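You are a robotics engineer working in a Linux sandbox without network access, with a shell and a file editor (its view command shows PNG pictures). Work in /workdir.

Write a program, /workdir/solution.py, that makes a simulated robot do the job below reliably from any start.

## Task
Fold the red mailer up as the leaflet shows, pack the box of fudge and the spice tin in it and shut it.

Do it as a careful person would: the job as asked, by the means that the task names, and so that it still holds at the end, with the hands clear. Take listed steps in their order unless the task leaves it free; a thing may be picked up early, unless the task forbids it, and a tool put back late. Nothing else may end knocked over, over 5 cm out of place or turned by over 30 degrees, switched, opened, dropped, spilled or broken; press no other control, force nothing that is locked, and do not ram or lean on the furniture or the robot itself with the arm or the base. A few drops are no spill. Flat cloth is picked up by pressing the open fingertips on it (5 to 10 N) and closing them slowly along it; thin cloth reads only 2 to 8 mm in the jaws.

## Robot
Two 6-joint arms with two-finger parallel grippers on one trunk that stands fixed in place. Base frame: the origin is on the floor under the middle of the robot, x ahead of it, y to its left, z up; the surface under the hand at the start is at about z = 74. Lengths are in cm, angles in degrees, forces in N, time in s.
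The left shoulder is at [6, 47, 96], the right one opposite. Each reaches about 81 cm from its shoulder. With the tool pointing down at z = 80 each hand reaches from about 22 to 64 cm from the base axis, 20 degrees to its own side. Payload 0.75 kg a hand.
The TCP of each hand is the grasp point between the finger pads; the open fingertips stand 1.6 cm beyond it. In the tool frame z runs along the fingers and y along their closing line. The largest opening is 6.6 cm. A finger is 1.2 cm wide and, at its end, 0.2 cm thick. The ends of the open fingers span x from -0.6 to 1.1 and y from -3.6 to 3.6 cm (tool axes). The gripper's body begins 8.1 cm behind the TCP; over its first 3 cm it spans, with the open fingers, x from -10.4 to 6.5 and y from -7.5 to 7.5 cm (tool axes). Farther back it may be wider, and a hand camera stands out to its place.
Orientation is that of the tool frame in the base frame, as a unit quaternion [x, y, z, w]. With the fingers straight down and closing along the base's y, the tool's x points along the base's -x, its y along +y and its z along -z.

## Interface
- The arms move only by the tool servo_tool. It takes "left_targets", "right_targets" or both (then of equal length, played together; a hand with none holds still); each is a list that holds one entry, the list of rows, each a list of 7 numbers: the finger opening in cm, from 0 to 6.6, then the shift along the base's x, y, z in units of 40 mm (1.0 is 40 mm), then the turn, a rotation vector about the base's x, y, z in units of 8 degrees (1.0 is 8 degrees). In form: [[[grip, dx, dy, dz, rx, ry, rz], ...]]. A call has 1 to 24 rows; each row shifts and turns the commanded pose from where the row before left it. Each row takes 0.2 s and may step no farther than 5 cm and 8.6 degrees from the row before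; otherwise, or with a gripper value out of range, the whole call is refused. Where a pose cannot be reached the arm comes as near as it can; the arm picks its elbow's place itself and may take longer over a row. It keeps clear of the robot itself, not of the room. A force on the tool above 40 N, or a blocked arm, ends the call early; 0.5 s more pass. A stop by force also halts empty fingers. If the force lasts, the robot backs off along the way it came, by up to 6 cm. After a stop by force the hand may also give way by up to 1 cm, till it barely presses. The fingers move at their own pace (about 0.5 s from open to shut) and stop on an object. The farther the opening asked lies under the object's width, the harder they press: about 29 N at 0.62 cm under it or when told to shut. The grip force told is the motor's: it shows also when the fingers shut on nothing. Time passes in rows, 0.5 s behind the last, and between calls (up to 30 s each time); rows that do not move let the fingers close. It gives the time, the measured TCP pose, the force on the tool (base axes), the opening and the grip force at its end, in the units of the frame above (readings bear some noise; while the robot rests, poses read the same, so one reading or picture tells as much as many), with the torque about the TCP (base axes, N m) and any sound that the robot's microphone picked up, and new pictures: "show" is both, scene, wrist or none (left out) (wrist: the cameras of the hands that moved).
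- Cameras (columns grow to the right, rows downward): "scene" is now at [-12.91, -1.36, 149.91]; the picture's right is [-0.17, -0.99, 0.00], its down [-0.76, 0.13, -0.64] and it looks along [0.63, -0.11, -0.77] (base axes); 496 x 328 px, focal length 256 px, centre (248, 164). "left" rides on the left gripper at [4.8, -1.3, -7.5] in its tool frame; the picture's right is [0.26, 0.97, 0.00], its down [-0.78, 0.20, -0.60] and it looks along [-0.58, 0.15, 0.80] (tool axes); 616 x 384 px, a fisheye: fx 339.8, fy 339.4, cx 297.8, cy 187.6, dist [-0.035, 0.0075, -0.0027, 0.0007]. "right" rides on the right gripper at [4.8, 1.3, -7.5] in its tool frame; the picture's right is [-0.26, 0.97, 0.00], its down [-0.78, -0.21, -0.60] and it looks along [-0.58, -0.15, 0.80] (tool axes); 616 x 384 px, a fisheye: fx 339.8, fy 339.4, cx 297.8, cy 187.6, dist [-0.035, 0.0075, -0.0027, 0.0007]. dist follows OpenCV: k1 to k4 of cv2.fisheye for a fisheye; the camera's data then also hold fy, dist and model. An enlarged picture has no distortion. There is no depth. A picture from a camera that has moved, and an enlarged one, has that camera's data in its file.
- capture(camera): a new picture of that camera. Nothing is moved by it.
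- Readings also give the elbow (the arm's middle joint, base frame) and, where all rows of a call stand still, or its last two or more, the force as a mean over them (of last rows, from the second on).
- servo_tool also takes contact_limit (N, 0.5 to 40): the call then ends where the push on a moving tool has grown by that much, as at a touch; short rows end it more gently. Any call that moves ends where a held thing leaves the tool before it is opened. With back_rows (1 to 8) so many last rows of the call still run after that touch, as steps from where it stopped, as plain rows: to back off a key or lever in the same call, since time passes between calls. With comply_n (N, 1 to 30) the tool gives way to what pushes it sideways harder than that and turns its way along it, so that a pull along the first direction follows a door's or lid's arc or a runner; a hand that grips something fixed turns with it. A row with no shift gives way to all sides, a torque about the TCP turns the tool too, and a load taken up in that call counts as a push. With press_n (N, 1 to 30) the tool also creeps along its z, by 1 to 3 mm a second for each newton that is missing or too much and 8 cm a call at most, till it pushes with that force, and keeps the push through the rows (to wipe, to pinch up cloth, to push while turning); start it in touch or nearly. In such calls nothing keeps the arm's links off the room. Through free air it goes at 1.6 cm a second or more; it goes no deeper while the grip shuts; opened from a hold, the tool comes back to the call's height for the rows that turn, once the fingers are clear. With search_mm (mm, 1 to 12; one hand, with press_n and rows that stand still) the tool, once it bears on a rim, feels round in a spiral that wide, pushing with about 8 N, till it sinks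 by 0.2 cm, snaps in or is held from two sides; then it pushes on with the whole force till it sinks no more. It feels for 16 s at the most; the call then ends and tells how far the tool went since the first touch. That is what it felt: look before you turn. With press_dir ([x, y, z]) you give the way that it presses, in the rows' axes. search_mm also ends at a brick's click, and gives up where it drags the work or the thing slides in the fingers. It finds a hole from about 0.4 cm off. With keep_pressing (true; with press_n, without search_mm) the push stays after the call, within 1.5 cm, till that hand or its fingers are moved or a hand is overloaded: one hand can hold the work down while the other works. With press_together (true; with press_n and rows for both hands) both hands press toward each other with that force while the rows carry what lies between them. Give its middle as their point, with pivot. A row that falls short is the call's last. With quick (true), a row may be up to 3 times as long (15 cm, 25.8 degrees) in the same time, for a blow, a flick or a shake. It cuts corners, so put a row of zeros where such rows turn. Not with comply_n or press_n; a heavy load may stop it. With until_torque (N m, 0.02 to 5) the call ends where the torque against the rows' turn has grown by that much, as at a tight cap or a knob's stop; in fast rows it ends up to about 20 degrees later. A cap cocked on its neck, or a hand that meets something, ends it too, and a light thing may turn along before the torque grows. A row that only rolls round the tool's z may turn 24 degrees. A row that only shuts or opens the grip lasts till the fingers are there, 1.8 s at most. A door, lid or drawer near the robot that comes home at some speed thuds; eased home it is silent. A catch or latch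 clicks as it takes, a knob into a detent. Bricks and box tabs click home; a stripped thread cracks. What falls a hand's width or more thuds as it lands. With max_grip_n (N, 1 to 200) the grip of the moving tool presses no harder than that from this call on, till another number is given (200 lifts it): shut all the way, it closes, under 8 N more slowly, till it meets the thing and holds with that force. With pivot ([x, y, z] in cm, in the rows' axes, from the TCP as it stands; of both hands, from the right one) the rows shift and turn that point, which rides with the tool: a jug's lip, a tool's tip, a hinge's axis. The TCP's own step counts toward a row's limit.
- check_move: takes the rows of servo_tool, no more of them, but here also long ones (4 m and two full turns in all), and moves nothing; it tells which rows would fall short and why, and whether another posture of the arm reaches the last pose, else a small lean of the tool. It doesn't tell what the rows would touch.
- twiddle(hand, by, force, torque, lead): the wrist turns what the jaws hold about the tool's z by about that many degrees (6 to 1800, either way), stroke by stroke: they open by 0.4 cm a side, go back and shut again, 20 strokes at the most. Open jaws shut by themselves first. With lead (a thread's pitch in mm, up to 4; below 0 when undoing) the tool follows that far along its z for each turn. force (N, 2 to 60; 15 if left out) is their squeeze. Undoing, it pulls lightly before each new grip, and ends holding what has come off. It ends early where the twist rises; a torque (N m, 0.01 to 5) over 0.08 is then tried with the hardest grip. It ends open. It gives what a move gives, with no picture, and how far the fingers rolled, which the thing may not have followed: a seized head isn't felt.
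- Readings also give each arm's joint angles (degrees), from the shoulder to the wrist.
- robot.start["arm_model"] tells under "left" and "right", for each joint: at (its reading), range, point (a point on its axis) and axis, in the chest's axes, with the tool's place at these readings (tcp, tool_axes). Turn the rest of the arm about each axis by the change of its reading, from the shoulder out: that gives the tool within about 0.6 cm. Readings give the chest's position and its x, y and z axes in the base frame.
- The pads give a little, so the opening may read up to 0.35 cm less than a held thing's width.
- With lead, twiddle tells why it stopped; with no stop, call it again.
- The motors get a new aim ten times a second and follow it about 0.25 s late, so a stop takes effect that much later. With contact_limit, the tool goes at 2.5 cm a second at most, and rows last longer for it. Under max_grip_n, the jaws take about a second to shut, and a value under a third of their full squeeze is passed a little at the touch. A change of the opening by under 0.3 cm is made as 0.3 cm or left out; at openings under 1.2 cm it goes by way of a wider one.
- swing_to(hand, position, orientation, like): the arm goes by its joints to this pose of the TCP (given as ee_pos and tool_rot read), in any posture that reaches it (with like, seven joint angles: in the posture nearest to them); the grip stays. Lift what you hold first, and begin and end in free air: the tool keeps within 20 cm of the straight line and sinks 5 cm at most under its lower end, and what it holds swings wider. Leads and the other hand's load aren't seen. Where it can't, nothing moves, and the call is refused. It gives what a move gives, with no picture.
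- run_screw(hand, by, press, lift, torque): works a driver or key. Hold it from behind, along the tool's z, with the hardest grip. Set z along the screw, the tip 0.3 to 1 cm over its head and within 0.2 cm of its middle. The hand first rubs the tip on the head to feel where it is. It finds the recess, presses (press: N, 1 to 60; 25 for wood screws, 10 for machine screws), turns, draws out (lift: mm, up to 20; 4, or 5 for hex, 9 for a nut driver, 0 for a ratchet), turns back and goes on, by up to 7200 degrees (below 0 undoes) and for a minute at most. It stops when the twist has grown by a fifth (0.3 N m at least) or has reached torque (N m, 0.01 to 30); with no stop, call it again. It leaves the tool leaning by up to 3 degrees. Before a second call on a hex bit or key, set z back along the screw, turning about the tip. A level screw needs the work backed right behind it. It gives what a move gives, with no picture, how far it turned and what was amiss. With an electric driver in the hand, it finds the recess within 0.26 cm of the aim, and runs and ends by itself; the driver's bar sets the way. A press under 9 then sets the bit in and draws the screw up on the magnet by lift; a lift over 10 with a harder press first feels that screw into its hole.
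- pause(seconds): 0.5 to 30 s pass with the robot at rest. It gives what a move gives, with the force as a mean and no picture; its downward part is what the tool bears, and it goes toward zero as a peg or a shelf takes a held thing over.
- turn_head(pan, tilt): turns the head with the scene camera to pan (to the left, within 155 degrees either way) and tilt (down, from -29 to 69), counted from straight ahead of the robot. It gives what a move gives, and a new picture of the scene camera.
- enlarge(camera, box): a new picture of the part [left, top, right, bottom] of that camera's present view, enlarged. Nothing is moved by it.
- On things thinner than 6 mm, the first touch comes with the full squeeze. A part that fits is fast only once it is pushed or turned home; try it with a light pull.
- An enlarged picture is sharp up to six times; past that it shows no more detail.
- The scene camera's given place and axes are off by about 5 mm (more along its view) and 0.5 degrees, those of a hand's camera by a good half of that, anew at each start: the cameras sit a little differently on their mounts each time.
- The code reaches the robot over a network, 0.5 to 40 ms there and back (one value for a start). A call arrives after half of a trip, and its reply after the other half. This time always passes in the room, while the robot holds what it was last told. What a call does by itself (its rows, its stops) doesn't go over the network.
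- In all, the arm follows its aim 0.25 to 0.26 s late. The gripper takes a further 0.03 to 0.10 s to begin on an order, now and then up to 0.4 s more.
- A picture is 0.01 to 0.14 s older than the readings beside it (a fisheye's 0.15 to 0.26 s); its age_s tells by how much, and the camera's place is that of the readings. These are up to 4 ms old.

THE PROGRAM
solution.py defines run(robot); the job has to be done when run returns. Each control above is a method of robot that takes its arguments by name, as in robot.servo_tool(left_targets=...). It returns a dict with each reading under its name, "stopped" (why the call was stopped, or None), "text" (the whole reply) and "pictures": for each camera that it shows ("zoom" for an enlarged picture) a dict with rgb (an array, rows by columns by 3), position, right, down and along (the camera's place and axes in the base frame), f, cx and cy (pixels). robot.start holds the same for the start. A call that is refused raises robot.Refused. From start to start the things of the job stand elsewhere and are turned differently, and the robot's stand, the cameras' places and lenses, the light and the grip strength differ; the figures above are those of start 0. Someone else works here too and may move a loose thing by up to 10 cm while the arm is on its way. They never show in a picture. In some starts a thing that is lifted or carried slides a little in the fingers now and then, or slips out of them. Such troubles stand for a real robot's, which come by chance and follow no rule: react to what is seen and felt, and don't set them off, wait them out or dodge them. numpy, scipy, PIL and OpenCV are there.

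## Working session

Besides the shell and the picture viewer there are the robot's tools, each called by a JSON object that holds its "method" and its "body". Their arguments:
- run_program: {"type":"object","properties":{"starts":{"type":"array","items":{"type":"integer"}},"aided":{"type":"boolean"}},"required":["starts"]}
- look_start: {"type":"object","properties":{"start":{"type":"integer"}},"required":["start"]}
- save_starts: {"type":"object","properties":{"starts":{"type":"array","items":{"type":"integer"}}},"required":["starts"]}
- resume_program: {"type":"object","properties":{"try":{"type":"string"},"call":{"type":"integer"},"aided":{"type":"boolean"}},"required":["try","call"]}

Start 0 reads:
t: 0.0
left_ee_pos: [31.71, 15.79, 106.69]
left_tool_rot: [0.0, 1.0, 0.004, -0.004]
left_wrist_force: [0.2, 0.5, -0.8]
left_torque: [0.0, 0.0, 0.02]
left_grip_width: 6.6
left_grip_force: 0.1
left_joint angles: [50.5, 9.3, 0.0, 76.8, 0.1, 94.5, 50.4]
left_elbow: [12.79, 38.7, 124.59]
right_ee_pos: [37.05, -19.32, 98.55]
right_tool_rot: [-0.001, 1.0, -0.003, -0.004]
right_wrist_force: [0.1, 1.0, -1.3]
right_torque: [0.0, -0.01, 0.05]
right_grip_width: 6.6
right_grip_force: 0.1
right_joint angles: [41.7, 12.6, 0.0, 87.9, 0.0, 80.2, 41.6]
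right_elbow: [15.2, -38.81, 124.01]
chest position: [-0.0, 0.02, 96.0]
chest axes: [[1.0, -0.0002, 0.0], [0.0002, 1.0, 0.0], [0.0, 0.0, 1.0]]
head pan, tilt: [-9.9, 50.2]
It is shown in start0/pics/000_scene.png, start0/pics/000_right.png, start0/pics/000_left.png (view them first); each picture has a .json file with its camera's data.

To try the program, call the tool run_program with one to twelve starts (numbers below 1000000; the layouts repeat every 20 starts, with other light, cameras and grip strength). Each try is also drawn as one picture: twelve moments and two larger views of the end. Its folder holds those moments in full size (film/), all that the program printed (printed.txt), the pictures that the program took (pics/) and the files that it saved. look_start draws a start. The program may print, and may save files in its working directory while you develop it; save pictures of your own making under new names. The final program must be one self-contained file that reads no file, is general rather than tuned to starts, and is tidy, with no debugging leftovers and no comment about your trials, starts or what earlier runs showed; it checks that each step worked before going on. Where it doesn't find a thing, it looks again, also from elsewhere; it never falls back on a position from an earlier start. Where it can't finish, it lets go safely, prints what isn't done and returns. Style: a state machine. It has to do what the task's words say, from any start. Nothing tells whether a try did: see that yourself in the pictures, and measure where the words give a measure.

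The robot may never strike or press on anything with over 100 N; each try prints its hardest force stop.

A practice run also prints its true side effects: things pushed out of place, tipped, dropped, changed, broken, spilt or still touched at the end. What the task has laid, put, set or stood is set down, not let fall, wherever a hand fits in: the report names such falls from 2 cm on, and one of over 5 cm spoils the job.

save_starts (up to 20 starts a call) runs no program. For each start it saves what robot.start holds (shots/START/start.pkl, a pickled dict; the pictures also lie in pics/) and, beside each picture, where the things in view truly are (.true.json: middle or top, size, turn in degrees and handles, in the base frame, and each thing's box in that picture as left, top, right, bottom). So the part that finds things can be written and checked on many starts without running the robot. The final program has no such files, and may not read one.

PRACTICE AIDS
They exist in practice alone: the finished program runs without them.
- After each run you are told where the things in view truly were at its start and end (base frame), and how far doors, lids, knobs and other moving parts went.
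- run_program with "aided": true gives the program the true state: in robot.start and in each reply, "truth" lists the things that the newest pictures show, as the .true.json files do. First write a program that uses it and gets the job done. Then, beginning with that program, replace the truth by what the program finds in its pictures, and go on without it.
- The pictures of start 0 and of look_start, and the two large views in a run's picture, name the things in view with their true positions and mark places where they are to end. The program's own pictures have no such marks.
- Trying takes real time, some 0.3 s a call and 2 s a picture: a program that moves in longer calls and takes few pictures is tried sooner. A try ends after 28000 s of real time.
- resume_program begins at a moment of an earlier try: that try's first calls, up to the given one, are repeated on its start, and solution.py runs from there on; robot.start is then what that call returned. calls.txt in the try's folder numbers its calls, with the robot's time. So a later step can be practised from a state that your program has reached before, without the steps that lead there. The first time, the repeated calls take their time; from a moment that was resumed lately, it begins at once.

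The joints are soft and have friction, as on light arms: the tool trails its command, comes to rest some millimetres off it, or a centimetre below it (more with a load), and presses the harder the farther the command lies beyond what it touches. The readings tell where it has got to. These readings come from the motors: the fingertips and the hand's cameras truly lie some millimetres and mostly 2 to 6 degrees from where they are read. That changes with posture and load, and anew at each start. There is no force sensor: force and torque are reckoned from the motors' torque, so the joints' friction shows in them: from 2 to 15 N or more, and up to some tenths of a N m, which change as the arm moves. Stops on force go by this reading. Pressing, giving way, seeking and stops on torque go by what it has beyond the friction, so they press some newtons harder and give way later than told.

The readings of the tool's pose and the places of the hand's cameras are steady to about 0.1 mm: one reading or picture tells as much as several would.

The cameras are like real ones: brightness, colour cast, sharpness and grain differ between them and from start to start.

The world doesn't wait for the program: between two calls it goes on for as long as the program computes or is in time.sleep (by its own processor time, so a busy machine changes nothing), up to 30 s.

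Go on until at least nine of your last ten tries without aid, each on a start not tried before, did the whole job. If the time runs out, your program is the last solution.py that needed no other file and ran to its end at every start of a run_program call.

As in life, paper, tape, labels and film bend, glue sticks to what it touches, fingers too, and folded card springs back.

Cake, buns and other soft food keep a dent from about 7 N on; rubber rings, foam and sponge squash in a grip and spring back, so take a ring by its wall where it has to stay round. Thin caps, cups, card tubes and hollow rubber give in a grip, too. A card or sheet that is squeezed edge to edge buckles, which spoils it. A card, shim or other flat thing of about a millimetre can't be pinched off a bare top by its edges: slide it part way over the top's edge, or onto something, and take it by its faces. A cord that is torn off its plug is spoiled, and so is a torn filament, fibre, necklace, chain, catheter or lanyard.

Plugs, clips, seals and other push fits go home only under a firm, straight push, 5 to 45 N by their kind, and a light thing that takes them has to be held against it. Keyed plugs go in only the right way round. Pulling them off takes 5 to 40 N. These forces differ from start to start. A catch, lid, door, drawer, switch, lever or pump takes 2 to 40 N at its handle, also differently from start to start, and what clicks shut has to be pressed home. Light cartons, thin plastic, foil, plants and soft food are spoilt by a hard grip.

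```bash
cd /workdir; ls -laR . | head -50; cat start0/pics/*.json; nproc; free -g; python3 -c "import cv2, numpy, scipy; print(cv2.__version__, numpy.__version__, scipy.__version__)"
```

```text
.:
total 16
drwxr-xr-x  4 agent agent 4096 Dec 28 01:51 .
drwxr-xr-x 22 root  root  4096 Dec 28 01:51 ..
drwxr-xr-x  2 agent agent 4096 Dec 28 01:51 pics
drwxr-xr-x  3 agent agent 4096 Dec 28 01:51 start0

./pics:
total 8
drwxr-xr-x 2 agent agent 4096 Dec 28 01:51 .
drwxr-xr-x 4 agent agent 4096 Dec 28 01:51 ..

./start0:
total 12
drwxr-xr-x 3 agent agent 4096 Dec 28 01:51 .
drwxr-xr-x 4 agent agent 4096 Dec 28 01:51 ..
drwxr-xr-x 2 agent agent 4096 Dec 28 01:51 pics

./start0/pics:
total 964
drwxr-xr-x 2 agent agent   4096 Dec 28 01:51 .
drwxr-xr-x 3 agent agent   4096 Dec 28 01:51 ..
-rw-r--r-- 1 agent agent    272 Jan  1  1970 000_left.json
-rw-r--r-- 1 agent agent 364447 Jan  1  1970 000_left.png
-rw-r--r-- 1 agent agent    274 Jan  1  1970 000_right.json
-rw-r--r-- 1 agent agent 305309 Jan  1  1970 000_right.png
-rw-r--r-- 1 agent agent    196 Jan  1  1970 000_scene.json
-rw-r--r-- 1 agent agent 292324 Jan  1  1970 000_scene.png
{"position": [26.88, 14.54, 114.19], "right": [-0.2551, 0.9669, 0.0104], "down": [0.7811, 0.1997, 0.5916], "along": [0.5699, 0.1591, -0.8062], "f": 339.8, "cx": 297.8, "cy": 187.6, "fy": 339.4, "dist": [-0.035, 0.0075, -0.0027, 0.0007], "model": "fisheye", "age_s": 0.225}{"position": [32.2, -17.97, 106.12], "right": [0.2553, 0.9668, -0.0091], "down": [0.7814, -0.2007, 0.5908], "along": [0.5694, -0.1579, -0.8068], "f": 339.8, "cx": 297.8, "cy": 187.6, "fy": 339.4, "dist": [-0.035, 0.0075, -0.0027, 0.0007], "model": "fisheye", "age_s": 0.168}{"position": [-12.91, -1.36, 149.91], "right": [-0.1723, -0.9851, 0.0], "down": [-0.7569, 0.1324, -0.64], "along":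 [0.6304, -0.1102, -0.7684], "f": 256.4, "cx": 248.0, "cy": 164.0, "age_s": 0.103}2
               total        used        free      shared  buff/cache   available
Mem:               3           0           3           0           0           3
Swap:              0           0           0
4.12.0 2.3.5 1.16.1
```

View /workdir/start0/pics/000_scene.png

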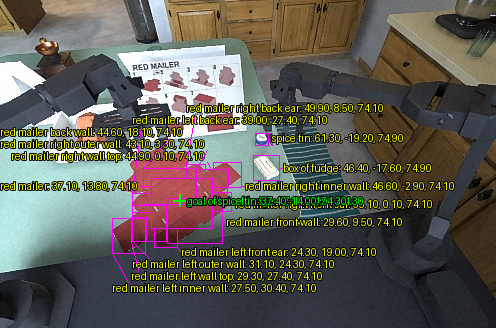

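View /workdir/start0/pics/000_right.png

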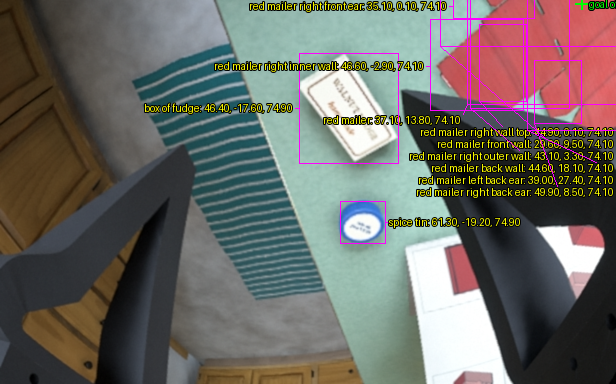

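View /workdir/start0/pics/000_left.png

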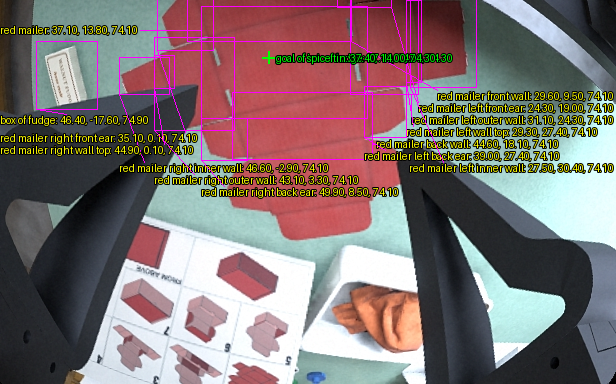

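{"method": "save_starts", "body": {"starts": [0,1,2,3,4,5,6,7,8,9,10,11,12,13,14,15,16,17,18,19]}}

```text
shots/0: start.pkl, pics/000_scene.true.json, pics/000_right.true.json, pics/000_left.true.json
shots/1: start.pkl, pics/000_scene.true.json, pics/000_right.true.json, pics/000_left.true.json
shots/2: start.pkl, pics/000_scene.true.json, pics/000_right.true.json, pics/000_left.true.json
shots/3: start.pkl, pics/000_scene.true.json, pics/000_right.true.json, pics/000_left.true.json
shots/4: start.pkl, pics/000_scene.true.json, pics/000_right.true.json, pics/000_left.true.json
shots/5: start.pkl, pics/000_scene.true.json, pics/000_right.true.json, pics/000_left.true.json
shots/6: start.pkl, pics/000_scene.true.json, pics/000_right.true.json, pics/000_left.true.json
shots/7: start.pkl, pics/000_scene.true.json, pics/000_right.true.json, pics/000_left.true.json
shots/8: start.pkl, pics/000_scene.true.json, pics/000_right.true.json, pics/000_left.true.json
shots/9: start.pkl, pics/000_scene.true.json, pics/000_right.true.json, pics/000_left.true.json
shots/10: start.pkl, pics/000_scene.true.json, pics/000_right.true.json, pics/000_left.true.json
shots/11: start.pkl, pics/000_scene.true.json, pics/000_right.true.json, pics/000_left.true.json
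shots/12: start.pkl, pics/000_scene.true.json, pics/000_right.true.json, pics/000_left.true.json
shots/13: start.pkl, pics/000_scene.true.json, pics/000_right.true.json, pics/000_left.true.json
shots/14: start.pkl, pics/000_scene.true.json, pics/000_right.true.json, pics/000_left.true.json
shots/15: start.pkl, pics/000_scene.true.json, pics/000_right.true.json, pics/000_left.true.json
shots/16: start.pkl, pics/000_scene.true.json, pics/000_right.true.json, pics/000_left.true.json
shots/17: start.pkl, pics/000_scene.true.json, pics/000_right.true.json, pics/000_left.true.json
shots/18: start.pkl, pics/000_scene.true.json, pics/000_right.true.json, pics/000_left.true.json
shots/19: start.pkl, pics/000_scene.true.json, pics/000_right.true.json, pics/000_left.true.json
```

```bash
cd /workdir; ls shots/0/pics; python3 -c "
import json,pickle
d=json.load(open('shots/0/pics/000_scene.true.json'))
for t in (d if isinstance(d,list) else d.items()): print(t)
s=pickle.load(open('shots/0/start.pkl','rb'))
for k,v in s.items():
    if k!='pictures': print(k,repr(v))
print({k:list(v.keys()) for k,v in s['pictures'].items()})
"
```

```text
000_left.json
000_left.png
000_left.true.json
000_right.json
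000_right.png
000_right.true.json
000_scene.json
000_scene.png
000_scene.true.json
('time_s', 0.0)
('things', [{'name': 'red mailer', 'centre': [37.1, 13.8, 74.1], 'size': [17.6, 10.8, 0.3], 'yaw': -60.0, 'tilt': 0, 'foot_top_z': [74.0, 74.3], 'box': [151, 178, 212, 228]}, {'name': 'box of fudge', 'centre': [46.4, -17.6, 74.9], 'size': [9.8, 5.2, 1.9], 'yaw': 20.0, 'tilt': 0, 'foot_top_z': [74.0, 75.9], 'box': [253, 155, 279, 180]}, {'name': 'red mailer inside', 'top': [37.4, 14.0, 74.3], 'size': [13.2, 8.1], 'yaw': -60.0}, {'name': 'spice tin', 'centre': [61.3, -19.2, 74.9], 'size': [5.6, 5.6, 1.9], 'yaw': -130.0, 'tilt': 0, 'foot_top_z': [74.0, 75.9], 'box': [255, 133, 268, 145]}, {'name': 'red mailer right inner wall', 'centre': [46.6, -2.9, 74.1], 'handles': [[47.8, -5.0, 74.1]], 'moves': 'turns', 'axis': [-0.87, -0.5, 0.0], 'pivot': [45.0, -0.1, 74.1], 'now': 0.0, 'shut_open': [90.0, 0.0], 'box': [213, 162, 241, 187]}, {'name': 'red mailer right front ear', 'centre': [35.1, 0.1, 74.1], 'handles': [[36.3, -1.3, 74.1]], 'moves': 'turns', 'axis': [-0.87, -0.5, 0.0], 'pivot': [33.7, 2.1, 74.1], 'now': -0.0, 'shut_open': [90.0, 0.0], 'box': [212, 192, 231, 211]}, {'name': 'red mailer right wall top', 'centre': [44.9, 0.1, 74.1], 'moves': 'turns', 'axis': [-0.87, -0.5, 0.0], 'pivot': [44.7, 0.5, 74.1], 'now': 0.0, 'shut_open': [90.0, 0.0], 'box': [211, 169, 228, 187]}, {'name': 'red mailer front wall', 'centre': [29.6, 9.5, 74.1], 'moves': 'turns', 'axis': [-0.5, 0.87, 0.0], 'pivot': [32.4, 11.1, 74.1], 'now': 0.0, 'shut_open': [90.0, 0.0], 'box': [167, 198, 222, 243]}, {'name': 'red mailer left front ear', 'centre': [24.3, 19.0, 74.1], 'handles': [[23.7, 20.7, 74.1]], 'moves': 'turns', 'axis': [0.87, 0.5, 0.0], 'pivot': [25.3, 16.8, 74.1], 'now': -0.0, 'shut_open': [90.0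, 0.0], 'box': [154, 228, 177, 247]}, {'name': 'red mailer left outer wall', 'centre': [31.1, 24.3, 74.1], 'moves': 'turns', 'axis': [0.87, 0.5, 0.0], 'pivot': [32.7, 21.4, 74.1], 'now': -0.0, 'shut_open': [90.0, 0.0], 'box': [132, 205, 166, 241]}, {'name': 'red mailer right outer wall', 'centre': [43.1, 3.3, 74.1], 'moves': 'turns', 'axis': [-0.87, -0.5, 0.0], 'pivot': [41.5, 6.1, 74.1], 'now': -0.0, 'shut_open': [90.0, 0.0], 'box': [196, 169, 227, 198]}, {'name': 'red mailer left wall top', 'centre': [29.3, 27.4, 74.1], 'moves': 'turns', 'axis': [0.87, 0.5, 0.0], 'pivot': [29.4, 27.1, 74.1], 'now': 0.0, 'shut_open': [90.0, 0.0], 'box': [131, 217, 146, 241]}, {'name': 'red mailer back wall', 'centre': [44.6, 18.1, 74.1], 'moves': 'turns', 'axis': [0.5, -0.87, 0.0], 'pivot': [41.8, 16.4, 74.1], 'now': -0.0, 'shut_open': [90.0, 0.0], 'box': [143, 168, 195, 204]}, {'name': 'red mailer left back ear', 'centre': [39.0, 27.4, 74.1], 'handles': [[37.8, 28.8, 74.1]], 'moves': 'turns', 'axis': [0.87, 0.5, 0.0], 'pivot': [40.4, 25.5, 74.1], 'now': 0.0, 'shut_open': [90.0, 0.0], 'box': [132, 193, 151, 212]}, {'name': 'red mailer left inner wall', 'centre': [27.5, 30.4, 74.1], 'handles': [[26.3, 32.5, 74.1]], 'moves': 'turns', 'axis': [0.87, 0.5, 0.0], 'pivot': [29.1, 27.7, 74.1], 'now': 0.0, 'shut_open': [90.0, 0.0], 'box': [112, 218, 145, 253]}, {'name': 'red mailer right back ear', 'centre': [49.9, 8.5, 74.1], 'handles': [[50.4, 6.8, 74.1]], 'moves': 'turns', 'axis': [-0.87, -0.5, 0.0], 'pivot': [48.9, 10.7, 74.1], 'now': 0.0, 'shut_open': [90.0, 0.0], 'box': [186, 164, 205, 178]}])
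stopped None
text 't: 0.0\nleft_ee_pos: [31.71, 15.79, 106.69]\nleft_tool_rot: [0.0, 1.0, 0.004, -0.004]\nleft_wrist_force: [0.2, 0.5, -0.8]\nleft_torque: [0.0, 0.0, 0.02]\nleft_grip_width: 6.6\nleft_grip_force: 0.1\nleft_joint angles: [50.5, 9.3, 0.0, 76.8, 0.1, 94.5, 50.4]\nleft_elbow: [12.79, 38.7, 124.59]\nright_ee_pos: [37.05, -19.32, 98.55]\nright_tool_rot: [-0.001, 1.0, -0.003, -0.004]\nright_wrist_force: [0.1, 1.0, -1.3]\nright_torque: [0.0, -0.01, 0.05]\nright_grip_width: 6.6\nright_grip_force: 0.1\nright_joint angles: [41.7, 12.6, 0.0, 87.9, 0.0, 80.2, 41.6]\nright_elbow: [15.2, -38.81, 124.01]\nchest position: [-0.0, 0.02, 96.0]\nchest axes: [[1.0, -0.0002, 0.0], [0.0002, 1.0, 0.0], [0.0, 0.0, 1.0]]\nhead pan, tilt: [-9.9, 50.2]'
t 0.0
left_ee_pos [31.71, 15.79, 106.69]
left_tool_rot [0.0, 1.0, 0.004, -0.004]
left_wrist_force [0.2, 0.5, -0.8]
left_torque [0.0, 0.0, 0.02]
left_grip_width 6.6
left_grip_force 0.1
left_joint angles [50.5, 9.3, 0.0, 76.8, 0.1, 94.5, 50.4]
left_elbow [12.79, 38.7, 124.59]
right_ee_pos [37.05, -19.32, 98.55]
right_tool_rot [-0.001, 1.0, -0.003, -0.004]
right_wrist_force [0.1, 1.0, -1.3]
right_torque [0.0, -0.01, 0.05]
right_grip_width 6.6
right_grip_force 0.1
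right_joint angles [41.7, 12.6, 0.0, 87.9, 0.0, 80.2, 41.6]
right_elbow [15.2, -38.81, 124.01]
chest position [-0.0, 0.02, 96.0]
chest axes [[1.0, -0.0002, 0.0], [0.0002, 1.0, 0.0], [0.0, 0.0, 1.0]]
head pan, tilt [-9.9, 50.2]
arm_model {'left': {'at': [50.49, 9.27, 0.0, 76.85, 0.11, 94.53, 50.42], 'range': [[-175.0, 175.0], [-104.0, 70.0], [0.0, 0.0], [2.0, 178.0], [-175.0, 175.0], [-105.0, 126.0], [-175.0, 175.0]], 'point': [[6.0, 47.0, -4.81], [6.0, 47.0, 0.0], [6.0, 47.0, 0.0], [12.81, 38.74, 28.65], [25.51, 23.34, 30.0], [31.86, 15.64, 30.68], [31.77, 15.72, 20.2]], 'axis': [[0.0, 0.0, -1.0], [0.7715, 0.6362, 0.0], [0.0, 0.0, 0.0], [0.7715, 0.6362, 0.0], [-0.6347, 0.7698, -0.0676], [0.7716, 0.6361, -0.0019], [0.0087, -0.0076, 0.9999]], 'slides': [False, False, False, False, False, False, False], 'tcp': [31.69, 15.79, 10.7], 'tool_axes': [[-1.0, 0.0006, 0.0079], [0.0007, 1.0, 0.0076], [-0.0079, 0.0076, -0.9999]]}, 'right': {'at': [41.74, 12.59, 0.0, 87.87, 0.02, 80.24, 41.62], 'range': [[-175.0, 175.0], [-104.0, 70.0], [0.0, 0.0], [2.0, 178.0], [-175.0, 175.0], [-105.0, 126.0], [-175.0, 175.0]], 'point': [[6.0, -47.0, -4.8], [6.0, -47.0, 0.0], [6.0, -47.0, 0.0], [15.21, -38.78, 27.98], [29.89, -25.68, 24.35], [37.23, -19.14, 22.54], [37.13, -19.22, 12.06]], 'axis': [[0.0, 0.0, 1.0], [-0.6658, 0.7461, 0.0], [0.0, 0.0, 0.0], [-0.6658, 0.7461, 0.0], [0.7338, 0.6547, -0.1815], [-0.6657, 0.7462, 0.0004], [-0.0094, -0.0078, -0.9999]], 'slides': [False, False, False, False, False, False, False], 'tcp': [37.05, -19.29, 2.56], 'tool_axes': [[-1.0, -0.0012, 0.0086], [-0.0013, 1.0, -0.0078], [-0.0086, -0.0078, -0.9999]]}}
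{'scene': ['position', 'right', 'down', 'along', 'f', 'cx', 'cy', 'age_s', 'rgb'], 'right': ['position', 'right', 'down', 'along', 'f', 'cx', 'cy', 'fy', 'dist', 'model', 'age_s', 'rgb'], 'left': ['position', 'right', 'down', 'along', 'f', 'cx', 'cy', 'fy', 'dist', 'model', 'age_s', 'rgb']}
```

```bash
cd /workdir; python3 -c "
import pickle,numpy as np,cv2
ims=[]
for i in range(20):
    s=pickle.load(open(f'shots/{i}/start.pkl','rb'))
    im=s['pictures']['scene']['rgb'].copy()
    cv2.putText(im,str(i),(5,20),0,0.7,(255,255,0),2)
    ims.append(im)
    print(im.shape)
for k in range(2):
    rows=[np.hstack(ims[k*10+r*3:k*10+r*3+3]) for r in range(3)]
    cv2.imwrite(f'pics/all{k}.png',np.vstack(rows)[...,::-1])
"
```

```text
(328, 496, 3)
(328, 496, 3)
(328, 496, 3)
(328, 496, 3)
(328, 496, 3)
(328, 496, 3)
(328, 496, 3)
(328, 496, 3)
(328, 496, 3)
(328, 496, 3)
(328, 496, 3)
(328, 496, 3)
(328, 496, 3)
(328, 496, 3)
(328, 496, 3)
(328, 496, 3)
(328, 496, 3)
(328, 496, 3)
(328, 496, 3)
(328, 496, 3)
```

View /workdir/pics/all0.png

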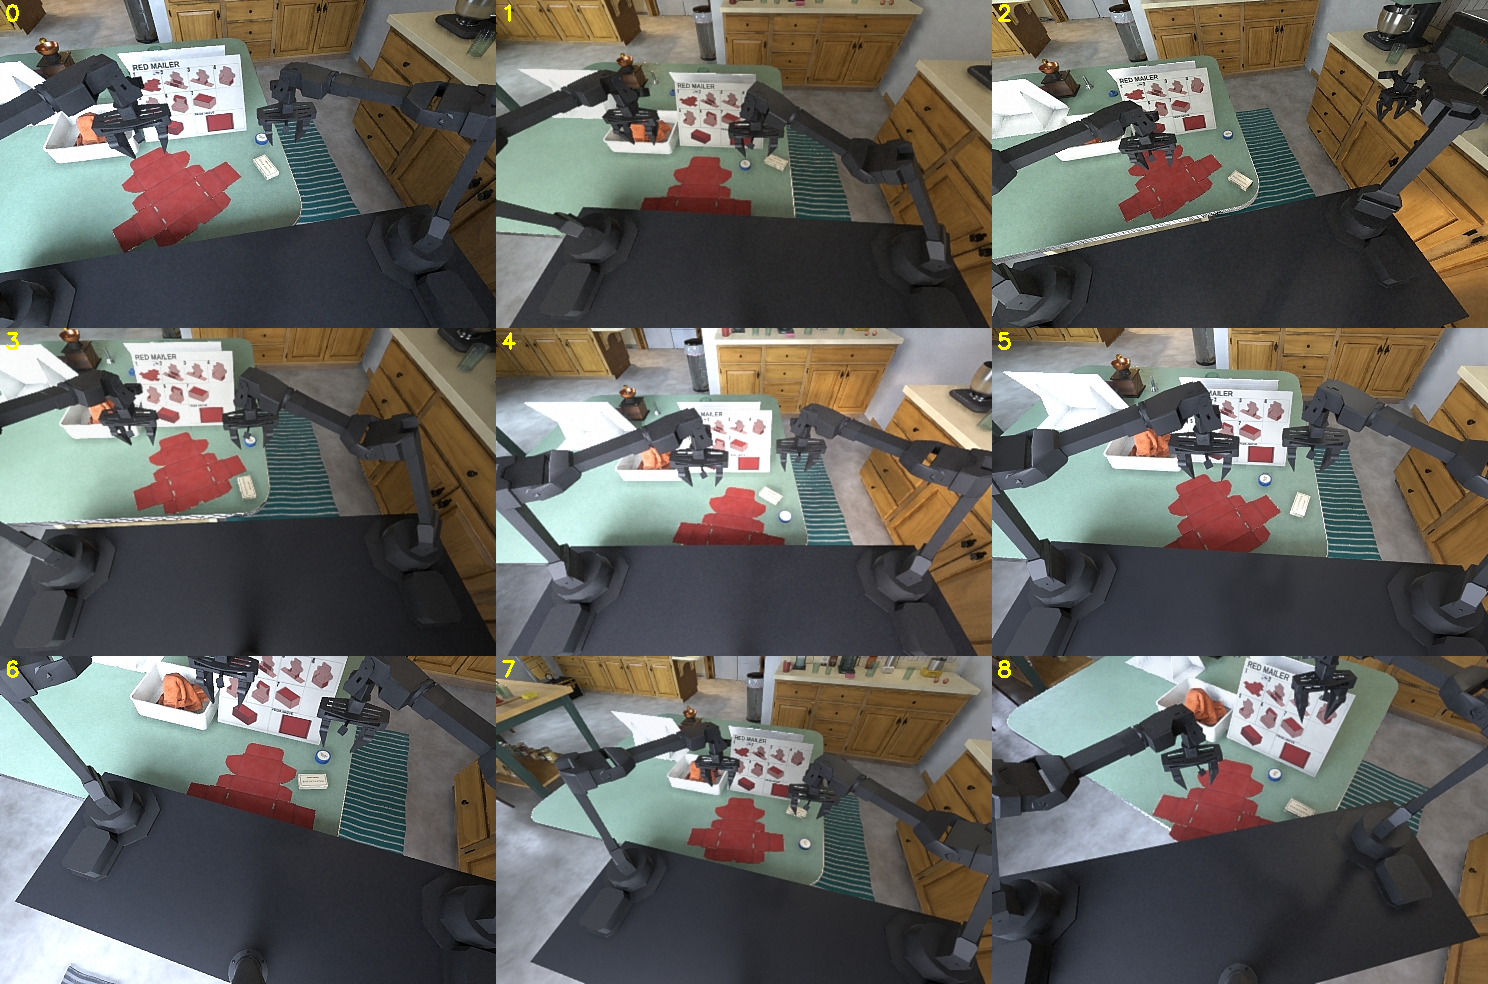

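View /workdir/pics/all1.png

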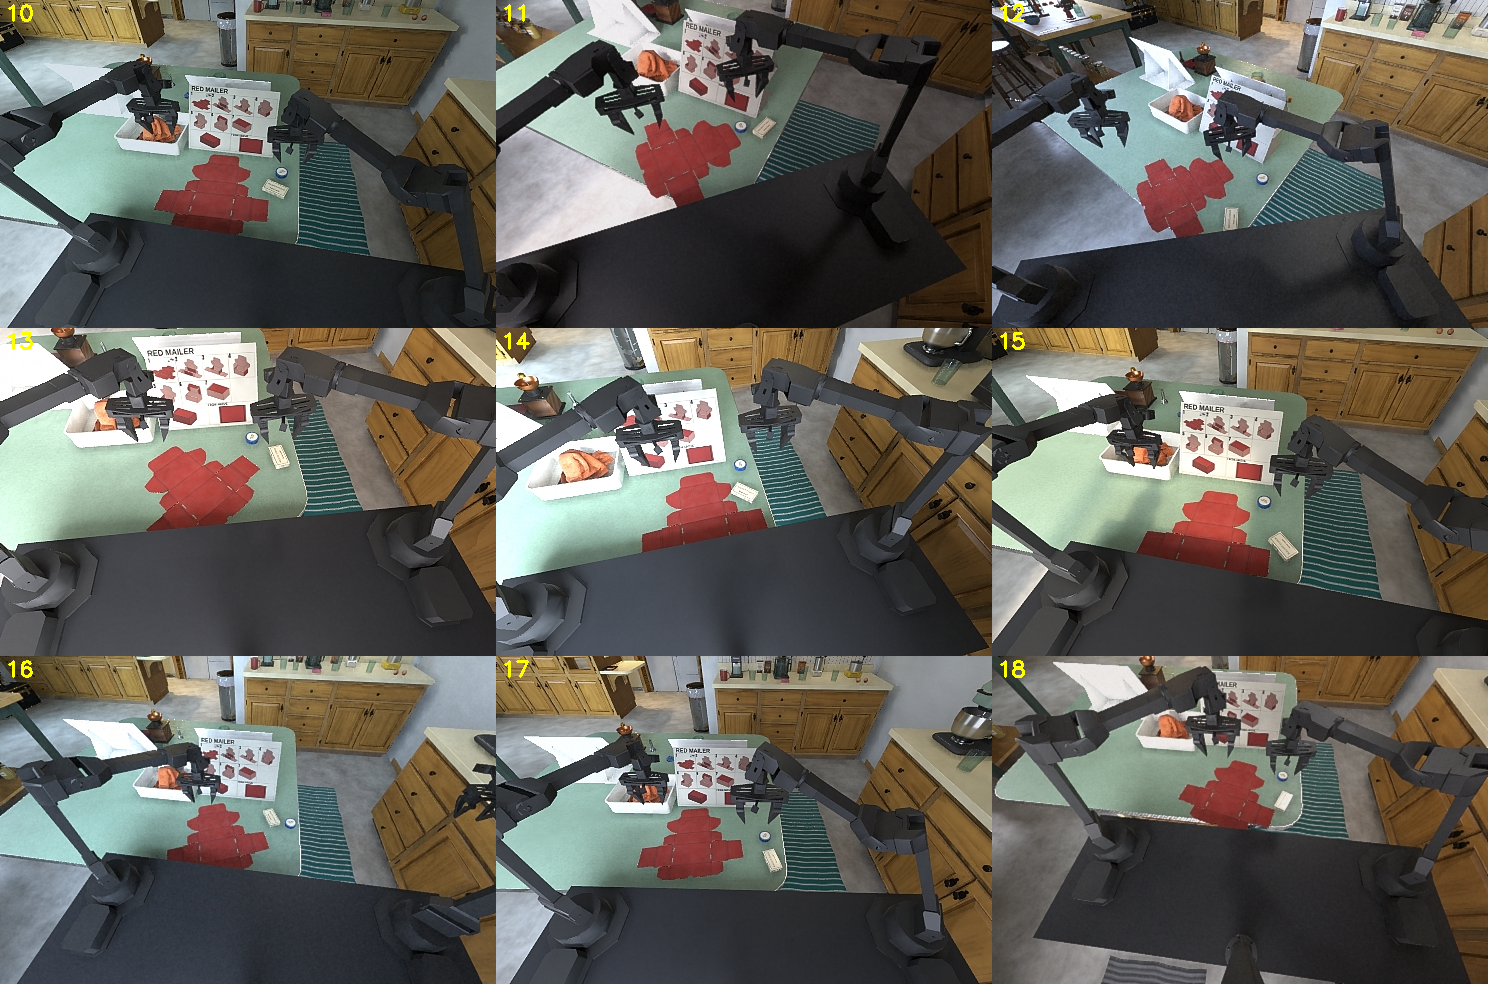

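```bash
cd /workdir; python3 -c "
import json,pickle
for i in range(20):
    T={}
    for c in ['scene','left','right']:
        d=json.load(open(f'shots/{i}/pics/000_{c}.true.json'))
        for t in d['things']: T[t['name']]=t
    s=pickle.load(open(f'shots/{i}/start.pkl','rb'))
    print(i, s['left_ee_pos'], s['right_ee_pos'], s['head pan, tilt'])
    for n,t in T.items():
        if 'moves' not in t: print('   ',n,t.get('centre',t.get('top')),t.get('size'),t.get('yaw'))
    print('   ',[n[11:] for n,t in T.items() if 'moves' in t and not any(k in n for k in ['wall','ear'])])
"
```

```text
0 [31.71, 15.79, 106.69] [37.05, -19.32, 98.55] [-9.9, 50.2]
    red mailer [37.1, 13.8, 74.1] [17.6, 10.8, 0.3] -60.0
    box of fudge [46.4, -17.6, 74.9] [9.8, 5.2, 1.9] 20.0
    red mailer inside [37.4, 14.0, 74.3] [13.2, 8.1] -60.0
    spice tin [61.3, -19.2, 74.9] [5.6, 5.6, 1.9] -130.0
    []
1 [32.07, 35.79, 103.73] [29.01, -0.19, 103.35] [3.6, 50.8]
    red mailer [23.4, 22.7, 74.1] [17.6, 10.8, 0.3] -88.0
    box of fudge [49.4, -10.2, 74.9] [9.8, 5.2, 1.9] 63.0
    red mailer inside [23.8, 22.7, 74.3] [13.2, 8.1] -88.0
    spice tin [46.8, 4.1, 74.9] [5.6, 5.6, 1.9] -145.0
    ['left lid wing', 'lid', 'right lid wing']
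2 [32.51, 13.94, 99.34] [34.36, -69.63, 101.28] [-13.3, 51.1]
    red mailer [42.0, 14.8, 74.1] [17.6, 10.8, 0.3] -66.0
    box of fudge [36.7, -13.6, 74.9] [9.8, 5.2, 1.9] 39.0
    red mailer inside [42.4, 14.9, 74.3] [13.2, 8.1] -66.0
    spice tin [66.1, -13.9, 74.9] [5.6, 5.6, 1.9] 101.0
    []
3 [39.56, 30.39, 98.13] [35.13, -3.83, 99.55] [-2.8, 57.7]
    red mailer [40.9, 19.2, 74.1] [17.6, 10.8, 0.3] -68.0
    box of fudge [36.0, -2.6, 74.9] [9.8, 5.2, 1.9] 10.0
    red mailer inside [41.2, 19.4, 74.3] [13.2, 8.1] -68.0
    spice tin [60.9, -5.5, 74.9] [5.6, 5.6, 1.9] -155.0
    ['left lid wing', 'lid']
4 [26.77, 11.11, 106.52] [37.49, -18.51, 102.02] [-0.5, 51.1]
    red mailer [24.3, 5.7, 74.1] [17.6, 10.8, 0.3] -100.0
    box of fudge [46.7, -13.1, 74.9] [9.8, 5.2, 1.9] 52.0
    red mailer inside [24.6, 5.6, 74.3] [13.2, 8.1] -100.0
    spice tin [35.0, -18.5, 74.9] [5.6, 5.6, 1.9] -111.0
    ['right lid wing']
5 [26.79, 11.09, 106.85] [32.71, -13.52, 105.2] [3.4, 51.5]
    red mailer [30.0, 9.6, 74.1] [17.6, 10.8, 0.3] -55.0
    box of fudge [42.2, -18.6, 74.9] [9.8, 5.2, 1.9] -20.0
    red mailer inside [30.3, 9.9, 74.3] [13.2, 8.1] -55.0
    spice tin [54.0, -5.1, 74.9] [5.6, 5.6, 1.9] -6.0
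    []
6 [34.81, 23.27, 105.74] [34.86, -6.15, 99.83] [17.5, 64.2]
    red mailer [23.8, 14.0, 74.1] [17.6, 10.8, 0.3] -87.0
    box of fudge [40.4, -4.8, 74.9] [9.8, 5.2, 1.9] 109.0
    red mailer inside [24.2, 14.0, 74.3] [13.2, 8.1] -87.0
    spice tin [52.3, -6.3, 74.9] [5.6, 5.6, 1.9] -115.0
    ['right lid wing', 'left lid wing', 'lid']
7 [39.72, 24.83, 103.12] [34.32, -8.45, 101.81] [14.3, 50.0]
    red mailer [35.7, 18.1, 74.1] [17.6, 10.8, 0.3] -80.0
    box of fudge [60.3, -8.1, 74.9] [9.8, 5.2, 1.9] -101.0
    red mailer inside [36.1, 18.2, 74.3] [13.2, 8.1] -80.0
    spice tin [40.7, -13.2, 74.9] [5.6, 5.6, 1.9] -173.0
    ['left lid wing', 'lid']
8 [28.86, -0.25, 94.47] [36.04, -33.37, 105.96] [-12.0, 61.0]
    red mailer [28.2, -2.3, 74.1] [17.6, 10.8, 0.3] -119.0
    box of fudge [24.6, -32.7, 74.9] [9.8, 5.2, 1.9] 44.0
    red mailer inside [28.5, -2.5, 74.3] [13.2, 8.1] -119.0
    spice tin [42.5, -28.7, 74.9] [5.6, 5.6, 1.9] 133.0
    ['lid']
9 [38.99, 24.97, 102.92] [28.24, -6.65, 106.61] [9.2, 58.5]
    red mailer [35.1, 18.1, 74.1] [17.6, 10.8, 0.3] -123.0
    box of fudge [41.1, -9.7, 74.9] [9.8, 5.2, 1.9] 100.0
    red mailer inside [35.4, 17.9, 74.3] [13.2, 8.1] -123.0
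    spice tin [53.4, -7.6, 74.9] [5.6, 5.6, 1.9] -18.0
    ['left lid wing', 'lid']
10 [39.44, 37.98, 104.93] [35.09, -4.84, 103.59] [9.4, 47.3]
    red mailer [33.0, 22.6, 74.1] [17.6, 10.8, 0.3] -88.0
    box of fudge [44.4, -1.9, 74.9] [9.8, 5.2, 1.9] -110.0
    red mailer inside [33.4, 22.6, 74.3] [13.2, 8.1] -88.0
    spice tin [53.8, -3.9, 74.9] [5.6, 5.6, 1.9] 113.0
    ['left lid wing']
11 [34.02, 9.92, 103.16] [36.94, -19.59, 103.24] [-19.0, 57.6]
    red mailer [42.8, 9.5, 74.1] [17.6, 10.8, 0.3] -170.0
    box of fudge [45.7, -31.1, 74.9] [9.8, 5.2, 1.9] -58.0
    red mailer inside [42.8, 9.1, 74.3] [13.2, 8.1] -170.0
    spice tin [49.4, -21.6, 74.9] [5.6, 5.6, 1.9] 179.0
    ['right lid wing', 'tuck flap', 'lid']
12 [42.08, 30.45, 105.05] [34.74, -6.82, 101.44] [-8.3, 48.6]
    red mailer [41.3, 19.9, 74.1] [17.6, 10.8, 0.3] -156.0
    box of fudge [25.4, -4.3, 74.9] [9.8, 5.2, 1.9] -11.0
    red mailer inside [41.5, 19.5, 74.3] [13.2, 8.1] -156.0
    spice tin [43.0, -20.5, 74.9] [5.6, 5.6, 1.9] -81.0
    ['right lid wing', 'tuck flap', 'lid']
13 [36.94, 19.66, 101.27] [32.36, -14.31, 102.53] [-6.3, 58.3]
    red mailer [33.2, 8.8, 74.1] [17.6, 10.8, 0.3] -50.0
    box of fudge [48.3, -19.3, 74.9] [9.8, 5.2, 1.9] 10.0
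    red mailer inside [33.5, 9.1, 74.3] [13.2, 8.1] -50.0
    spice tin [59.1, -10.1, 74.9] [5.6, 5.6, 1.9] -24.0
    ['left lid wing', 'lid', 'tuck flap']
14 [33.5, 11.5, 105.05] [30.6, -17.89, 106.59] [-11.9, 54.5]
    red mailer [25.1, 3.9, 74.1] [17.6, 10.8, 0.3] -88.0
    box of fudge [39.0, -13.5, 74.9] [9.8, 5.2, 1.9] -132.0
    red mailer inside [25.5, 3.9, 74.3] [13.2, 8.1] -88.0
    spice tin [53.9, -14.8, 74.9] [5.6, 5.6, 1.9] 173.0
    ['left lid wing', 'lid']
15 [39.57, 42.03, 99.62] [35.12, -4.5, 101.09] [11.2, 46.8]
    red mailer [26.7, 21.4, 74.1] [17.6, 10.8, 0.3] -89.0
    box of fudge [33.9, -5.0, 74.9] [9.8, 5.2, 1.9] 44.0
    red mailer inside [27.1, 21.4, 74.3] [13.2, 8.1] -89.0
    spice tin [52.4, 3.9, 74.9] [5.6, 5.6, 1.9] 64.0
    ['left lid wing', 'right lid wing', 'lid']
16 [37.84, 24.53, 97.04] [37.5, -65.07, 102.11] [7.3, 50.7]
    red mailer [29.9, 19.6, 74.1] [17.6, 10.8, 0.3] -69.0
    box of fudge [51.1, -2.8, 74.9] [9.8, 5.2, 1.9] -153.0
    red mailer inside [30.3, 19.8, 74.3] [13.2, 8.1] -69.0
    spice tin [48.5, -12.3, 74.9] [5.6, 5.6, 1.9] -79.0
    ['lid', 'left lid wing', 'right lid wing', 'tuck flap']
17 [42.11, 34.29, 101.49] [28.94, -2.37, 107.39] [1.3, 47.1]
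    red mailer [38.2, 24.4, 74.1] [17.6, 10.8, 0.3] -82.0
    box of fudge [34.9, -10.7, 74.9] [9.8, 5.2, 1.9] 18.0
    red mailer inside [38.6, 24.5, 74.3] [13.2, 8.1] -82.0
    spice tin [47.6, -8.2, 74.9] [5.6, 5.6, 1.9] -31.0
    ['left lid wing', 'lid', 'tuck flap']
18 [32.57, 13.95, 105.91] [34.24, -8.94, 99.11] [6.8, 61.3]
    red mailer [34.2, 13.7, 74.1] [17.6, 10.8, 0.3] -103.0
    box of fudge [38.4, -12.9, 74.9] [9.8, 5.2, 1.9] -23.0
    red mailer inside [34.6, 13.6, 74.3] [13.2, 8.1] -103.0
    spice tin [53.7, -12.4, 74.9] [5.6, 5.6, 1.9] 63.0
    ['right lid wing', 'lid']
19 [40.28, 31.23, 107.24] [35.11, -4.56, 102.17] [-10.7, 66.5]
    red mailer [28.2, 21.5, 74.1] [17.6, 10.8, 0.3] -79.0
    box of fudge [31.6, -6.5, 74.9] [9.8, 5.2, 1.9] -3.0
    red mailer inside [28.6, 21.6, 74.3] [13.2, 8.1] -79.0
    spice tin [50.5, -0.5, 74.9] [5.6, 5.6, 1.9] 63.0
    ['left lid wing', 'lid', 'tuck flap', 'right lid wing']
```

```bash
cd /workdir; cat > solution.py <<'EOF'
import numpy as np, cv2, json
def save(name, pic):
    cv2.imwrite(name+'.png', pic['rgb'][...,::-1])
def run(robot):
    r = robot.servo_tool(left_targets=[[[6.6,-0.3,1,0.3,0,0,0]]*6], right_targets=[[[6.6,-0.3,-1,0.3,0,0,0]]*6], show='both')
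    print(r['text'])
    r = robot.enlarge(camera='scene', box=[180,70,290,170])
    r = robot.enlarge(camera='scene', box=[185,80,235,125])
    r = robot.enlarge(camera='scene', box=[228,85,278,130])
    r = robot.enlarge(camera='scene', box=[185,112,240,158])
    r = robot.enlarge(camera='scene', box=[228,115,278,160])
    r = robot.enlarge(camera='scene', box=[140,140,310,250])
    print(r['text'])
    for t in r['truth']: print(t)
EOF
```

```text
(no output)
```

{"method": "run_program", "body": {"starts": [10], "aided": true}}

```text
start 10: the program ran to its end; ended at 2 s after 7 calls; force stops 0; side effects: none; picture: runs/002_start10/film.png
truly, at the start (base frame, cm): red mailer middle [33.0, 22.6, 74.1], turned -88.0 degrees; box of fudge middle [44.4, -1.9, 74.9], turned -110.0 degrees; red mailer inside top [33.4, 22.6, 74.3], turned -88.0 degrees; spice tin middle [53.8, -3.9, 74.9], turned 113.0 degrees; red mailer right inner wall middle [33.8, 3.4, 74.1], turned to 0.0 degrees (shut 90.0, open 0.0); red mailer left back ear middle [41.0, 33.8, 74.1], turned to 0.0 degrees (shut 90.0, open 0.0); red mailer right wall top middle [33.6, 6.9, 74.1], turned to 0.0 degrees (shut 90.0, open 0.0); red mailer left wall top middle [32.3, 38.2, 74.1], turned to 0.0 degrees (shut 90.0, open 0.0); red mailer left outer wall middle [32.5, 34.7, 74.1], turned to -0.0 degrees (shut 90.0, open 0.0); red mailer left inner wall middle [32.2, 41.8, 74.1], turned to 0.0 degrees (shut 90.0, open 0.0); red mailer left lid wing middle [49.7, 33.4, 74.1], turned to 0.0 degrees (shut 90.0, open 0.0); red mailer right outer wall middle [33.5, 10.5, 74.1], turned to -0.0 degrees (shut 90.0, open 0.0); red mailer back wall middle [41.7, 22.9, 74.1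], turned to -0.0 degrees (shut 90.0, open 0.0); red mailer right back ear middle [42.0, 12.1, 74.1], turned to 0.0 degrees (shut 90.0, open 0.0); red mailer left front ear middle [24.0, 33.1, 74.1], turned to -0.0 degrees (shut 90.0, open 0.0); red mailer right front ear middle [24.9, 11.3, 74.1], turned to -0.0 degrees (shut 90.0, open 0.0)
truly, at the end (base frame, cm): red mailer middle [33.0, 22.6, 74.1], turned -88.0 degrees; box of fudge middle [44.4, -1.9, 74.9], turned -110.0 degrees; red mailer inside top [33.4, 22.6, 74.3], turned -88.0 degrees; spice tin middle [53.8, -3.9, 74.9], turned 113.0 degrees; red mailer left inner wall middle [32.2, 41.8, 74.1], turned to 0.0 degrees (shut 90.0, open 0.0)
truly, parts that move: red mailer right inner wall turns from 90 (shut) to 0 (open) degrees: 0 at the start, 0 to 0 on the way, 0 at the end; red mailer left back ear turns from 90 (shut) to 0 (open) degrees: 0 at the start, 0 to 0 on the way, 0 at the end; red mailer right wall top turns from 90 (shut) to 0 (open) degrees: 0 at the start, 0 to 0 on the way, 0 at the end; red mailer left wall top turns from 90 (shut) to 0 (open) degrees: 0 at the start, 0 to 0 on the way, 0 at the end; red mailer left outer wall turns from 90 (shut) to 0 (open) degrees: -0 at the start, -0 to -0 on the way, -0 at the end; red mailer left inner wall turns from 90 (shut) to 0 (open) degrees: 0 at the start, 0 to 0 on the way, 0 at the end; red mailer left lid wing turns from 90 (shut) to 0 (open) degrees: 0 at the start, 0 to 0 on the way, 0 at the end; red mailer right outer wall turns from 90 (shut) to 0 (open) degrees: -0 at the start, -0 to -0 on the way, -0 at the end
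t: 1.8
left_ee_pos: [32.12, 61.56, 112.45]
left_tool_rot: [0.002, 1.0, -0.003, 0.0]
left_wrist_force: [-2.7, -0.8, -2.0]
left_torque: [0.02, -0.04, 0.01]
left_grip_width: 6.61
left_grip_force: 0.1
left_joint angles: [-29.3, -10.3, 0.0, 89.0, 0.3, 101.4, -29.5]
left_elbow: [6.4, 47.29, 126.6]
right_ee_pos: [27.96, -28.55, 111.11]
right_tool_rot: [-0.001, 1.0, -0.003, -0.003]
right_wrist_force: [1.5, 1.2, 1.5]
right_torque: [0.06, -0.06, 0.0]
right_grip_width: 6.61
right_grip_force: 0.2
right_joint angles: [40.0, -12.7, 0.0, 94.0, 0.1, 99.3, 39.9]
right_elbow: [5.4, -47.5, 126.6]
left joints allow a turn about the tool's z of: [140.0, -200.0]
right joints allow a turn about the tool's z of: [130.0, -210.0]
chest position: [-0.02, -0.0, 96.01]
chest axes: [[1.0, 0.0, 0.0], [0.0, 1.0, 0.0], [0.0, 0.0, 1.0]]
head pan, tilt: [9.4, 47.3]
2.92 times; it has an f, cx and cy of its own
{'name': 'red mailer', 'centre': [33.0, 22.6, 74.1], 'size': [17.6, 10.8, 0.3], 'yaw': -88.0, 'tilt': 0, 'foot_top_z': [74.0, 74.3]}
{'name': 'box of fudge', 'centre': [44.4, -1.9, 74.9], 'size': [9.8, 5.2, 1.9], 'yaw': -110.0, 'tilt': 0, 'foot_top_z': [74.0, 75.9]}
{'name': 'red mailer inside', 'top': [33.4, 22.6, 74.3], 'size': [13.2, 8.1], 'yaw': -88.0}
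{'name': 'spice tin', 'centre': [53.8, -3.9, 74.9], 'size': [5.6, 5.6, 1.9], 'yaw': 113.0, 'tilt': 0, 'foot_top_z': [74.0, 75.9]}
{'name': 'red mailer left inner wall', 'centre': [32.2, 41.8, 74.1], 'handles': [[32.1, 44.2, 74.1]], 'moves': 'turns', 'axis': [1.0, 0.04, 0.0], 'pivot': [32.3, 38.6, 74.1], 'now': 0.0, 'shut_open': [90.0, 0.0]}
```

```bash
cd /workdir; ls runs/002_start10 runs/002_start10/*/; cat runs/002_start10/calls.txt
```

```text
runs/002_start10:
calls.txt
film
film.png
pics
printed.txt
solution.py

runs/002_start10/film/:
00_0s.png
01_0s.png
02_0s.png
03_2s.png
04_2s.png
05_2s.png
06_2s.png
07_2s.png
08_2s.png
09_2s.png
10_2s.png
11_2s.png

runs/002_start10/pics/:
000_left.json
000_left.png
000_right.json
000_right.png
000_scene.json
000_scene.png
001_left.json
001_left.png
001_right.json
001_right.png
001_scene.json
001_scene.png
002_zoom.json
002_zoom.png
003_zoom.json
003_zoom.png
004_zoom.json
004_zoom.png
005_zoom.json
005_zoom.png
006_zoom.json
006_zoom.png
007_zoom.json
007_zoom.png
1 1.8 s servo_tool
2 1.8 s enlarge
3 1.9 s enlarge
4 1.9 s enlarge
5 1.9 s enlarge
6 2.0 s enlarge
7 2.0 s enlarge
```

View /workdir/runs/002_start10/film.png

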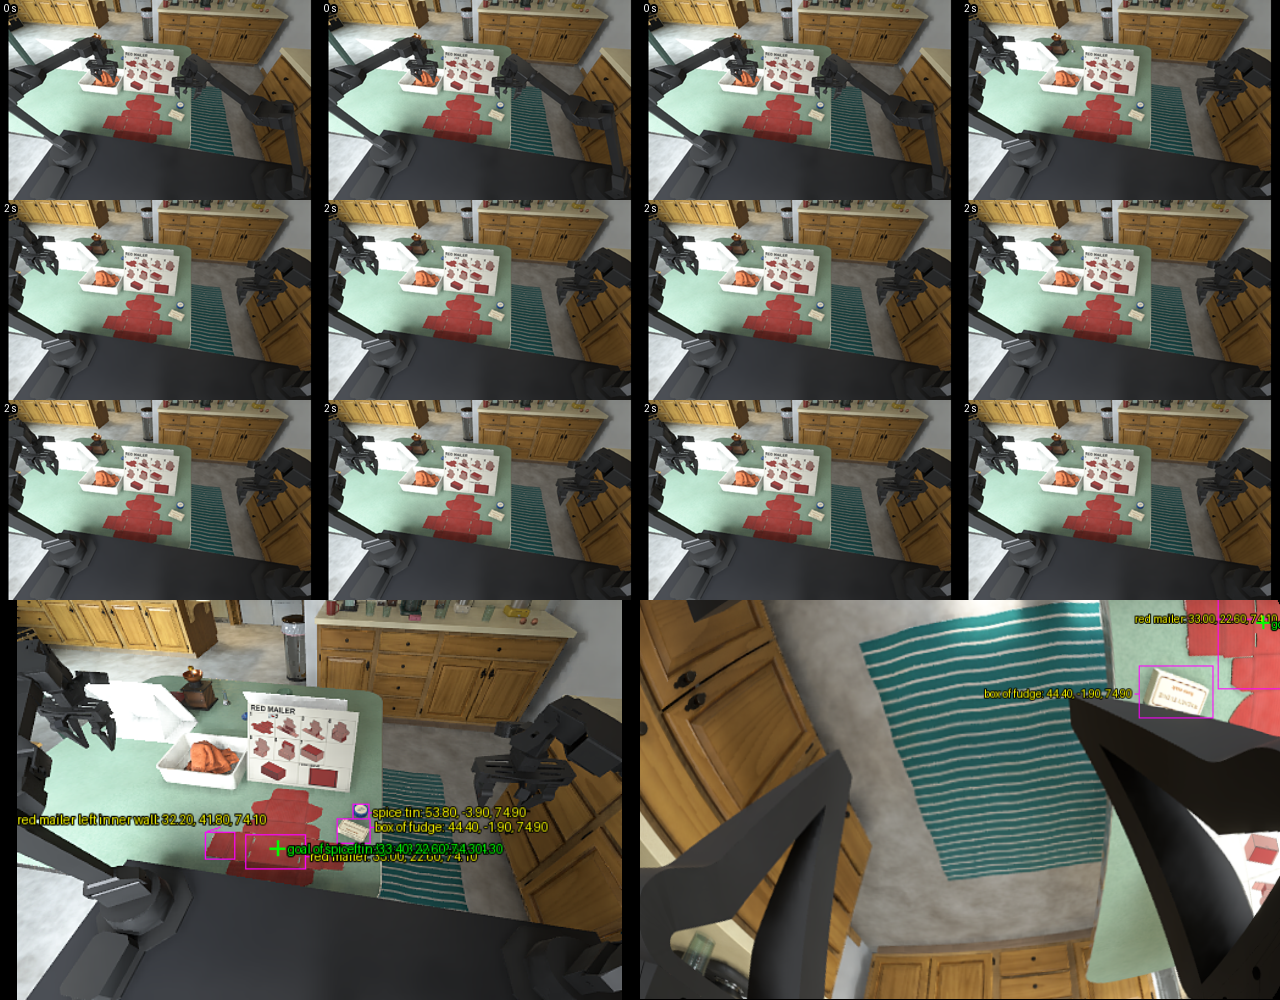

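```bash
cd /workdir; python3 -c "
import cv2,numpy as np
ims=[cv2.imread(f'runs/002_start10/pics/00{i}_zoom.png') for i in range(2,8)]
print([i.shape for i in ims])
ims=[cv2.resize(i,(640,560),interpolation=cv2.INTER_CUBIC) for i in ims]
cv2.imwrite('pics/leaf.png',np.vstack([np.hstack(ims[1:3]),np.hstack(ims[3:5])]))
cv2.imwrite('pics/leaf2.png',np.hstack([ims[0],cv2.resize(ims[5],(860,560))]))
"
```

```text
[(328, 496, 3), (328, 496, 3), (328, 496, 3), (328, 496, 3), (328, 496, 3), (328, 496, 3)]
```

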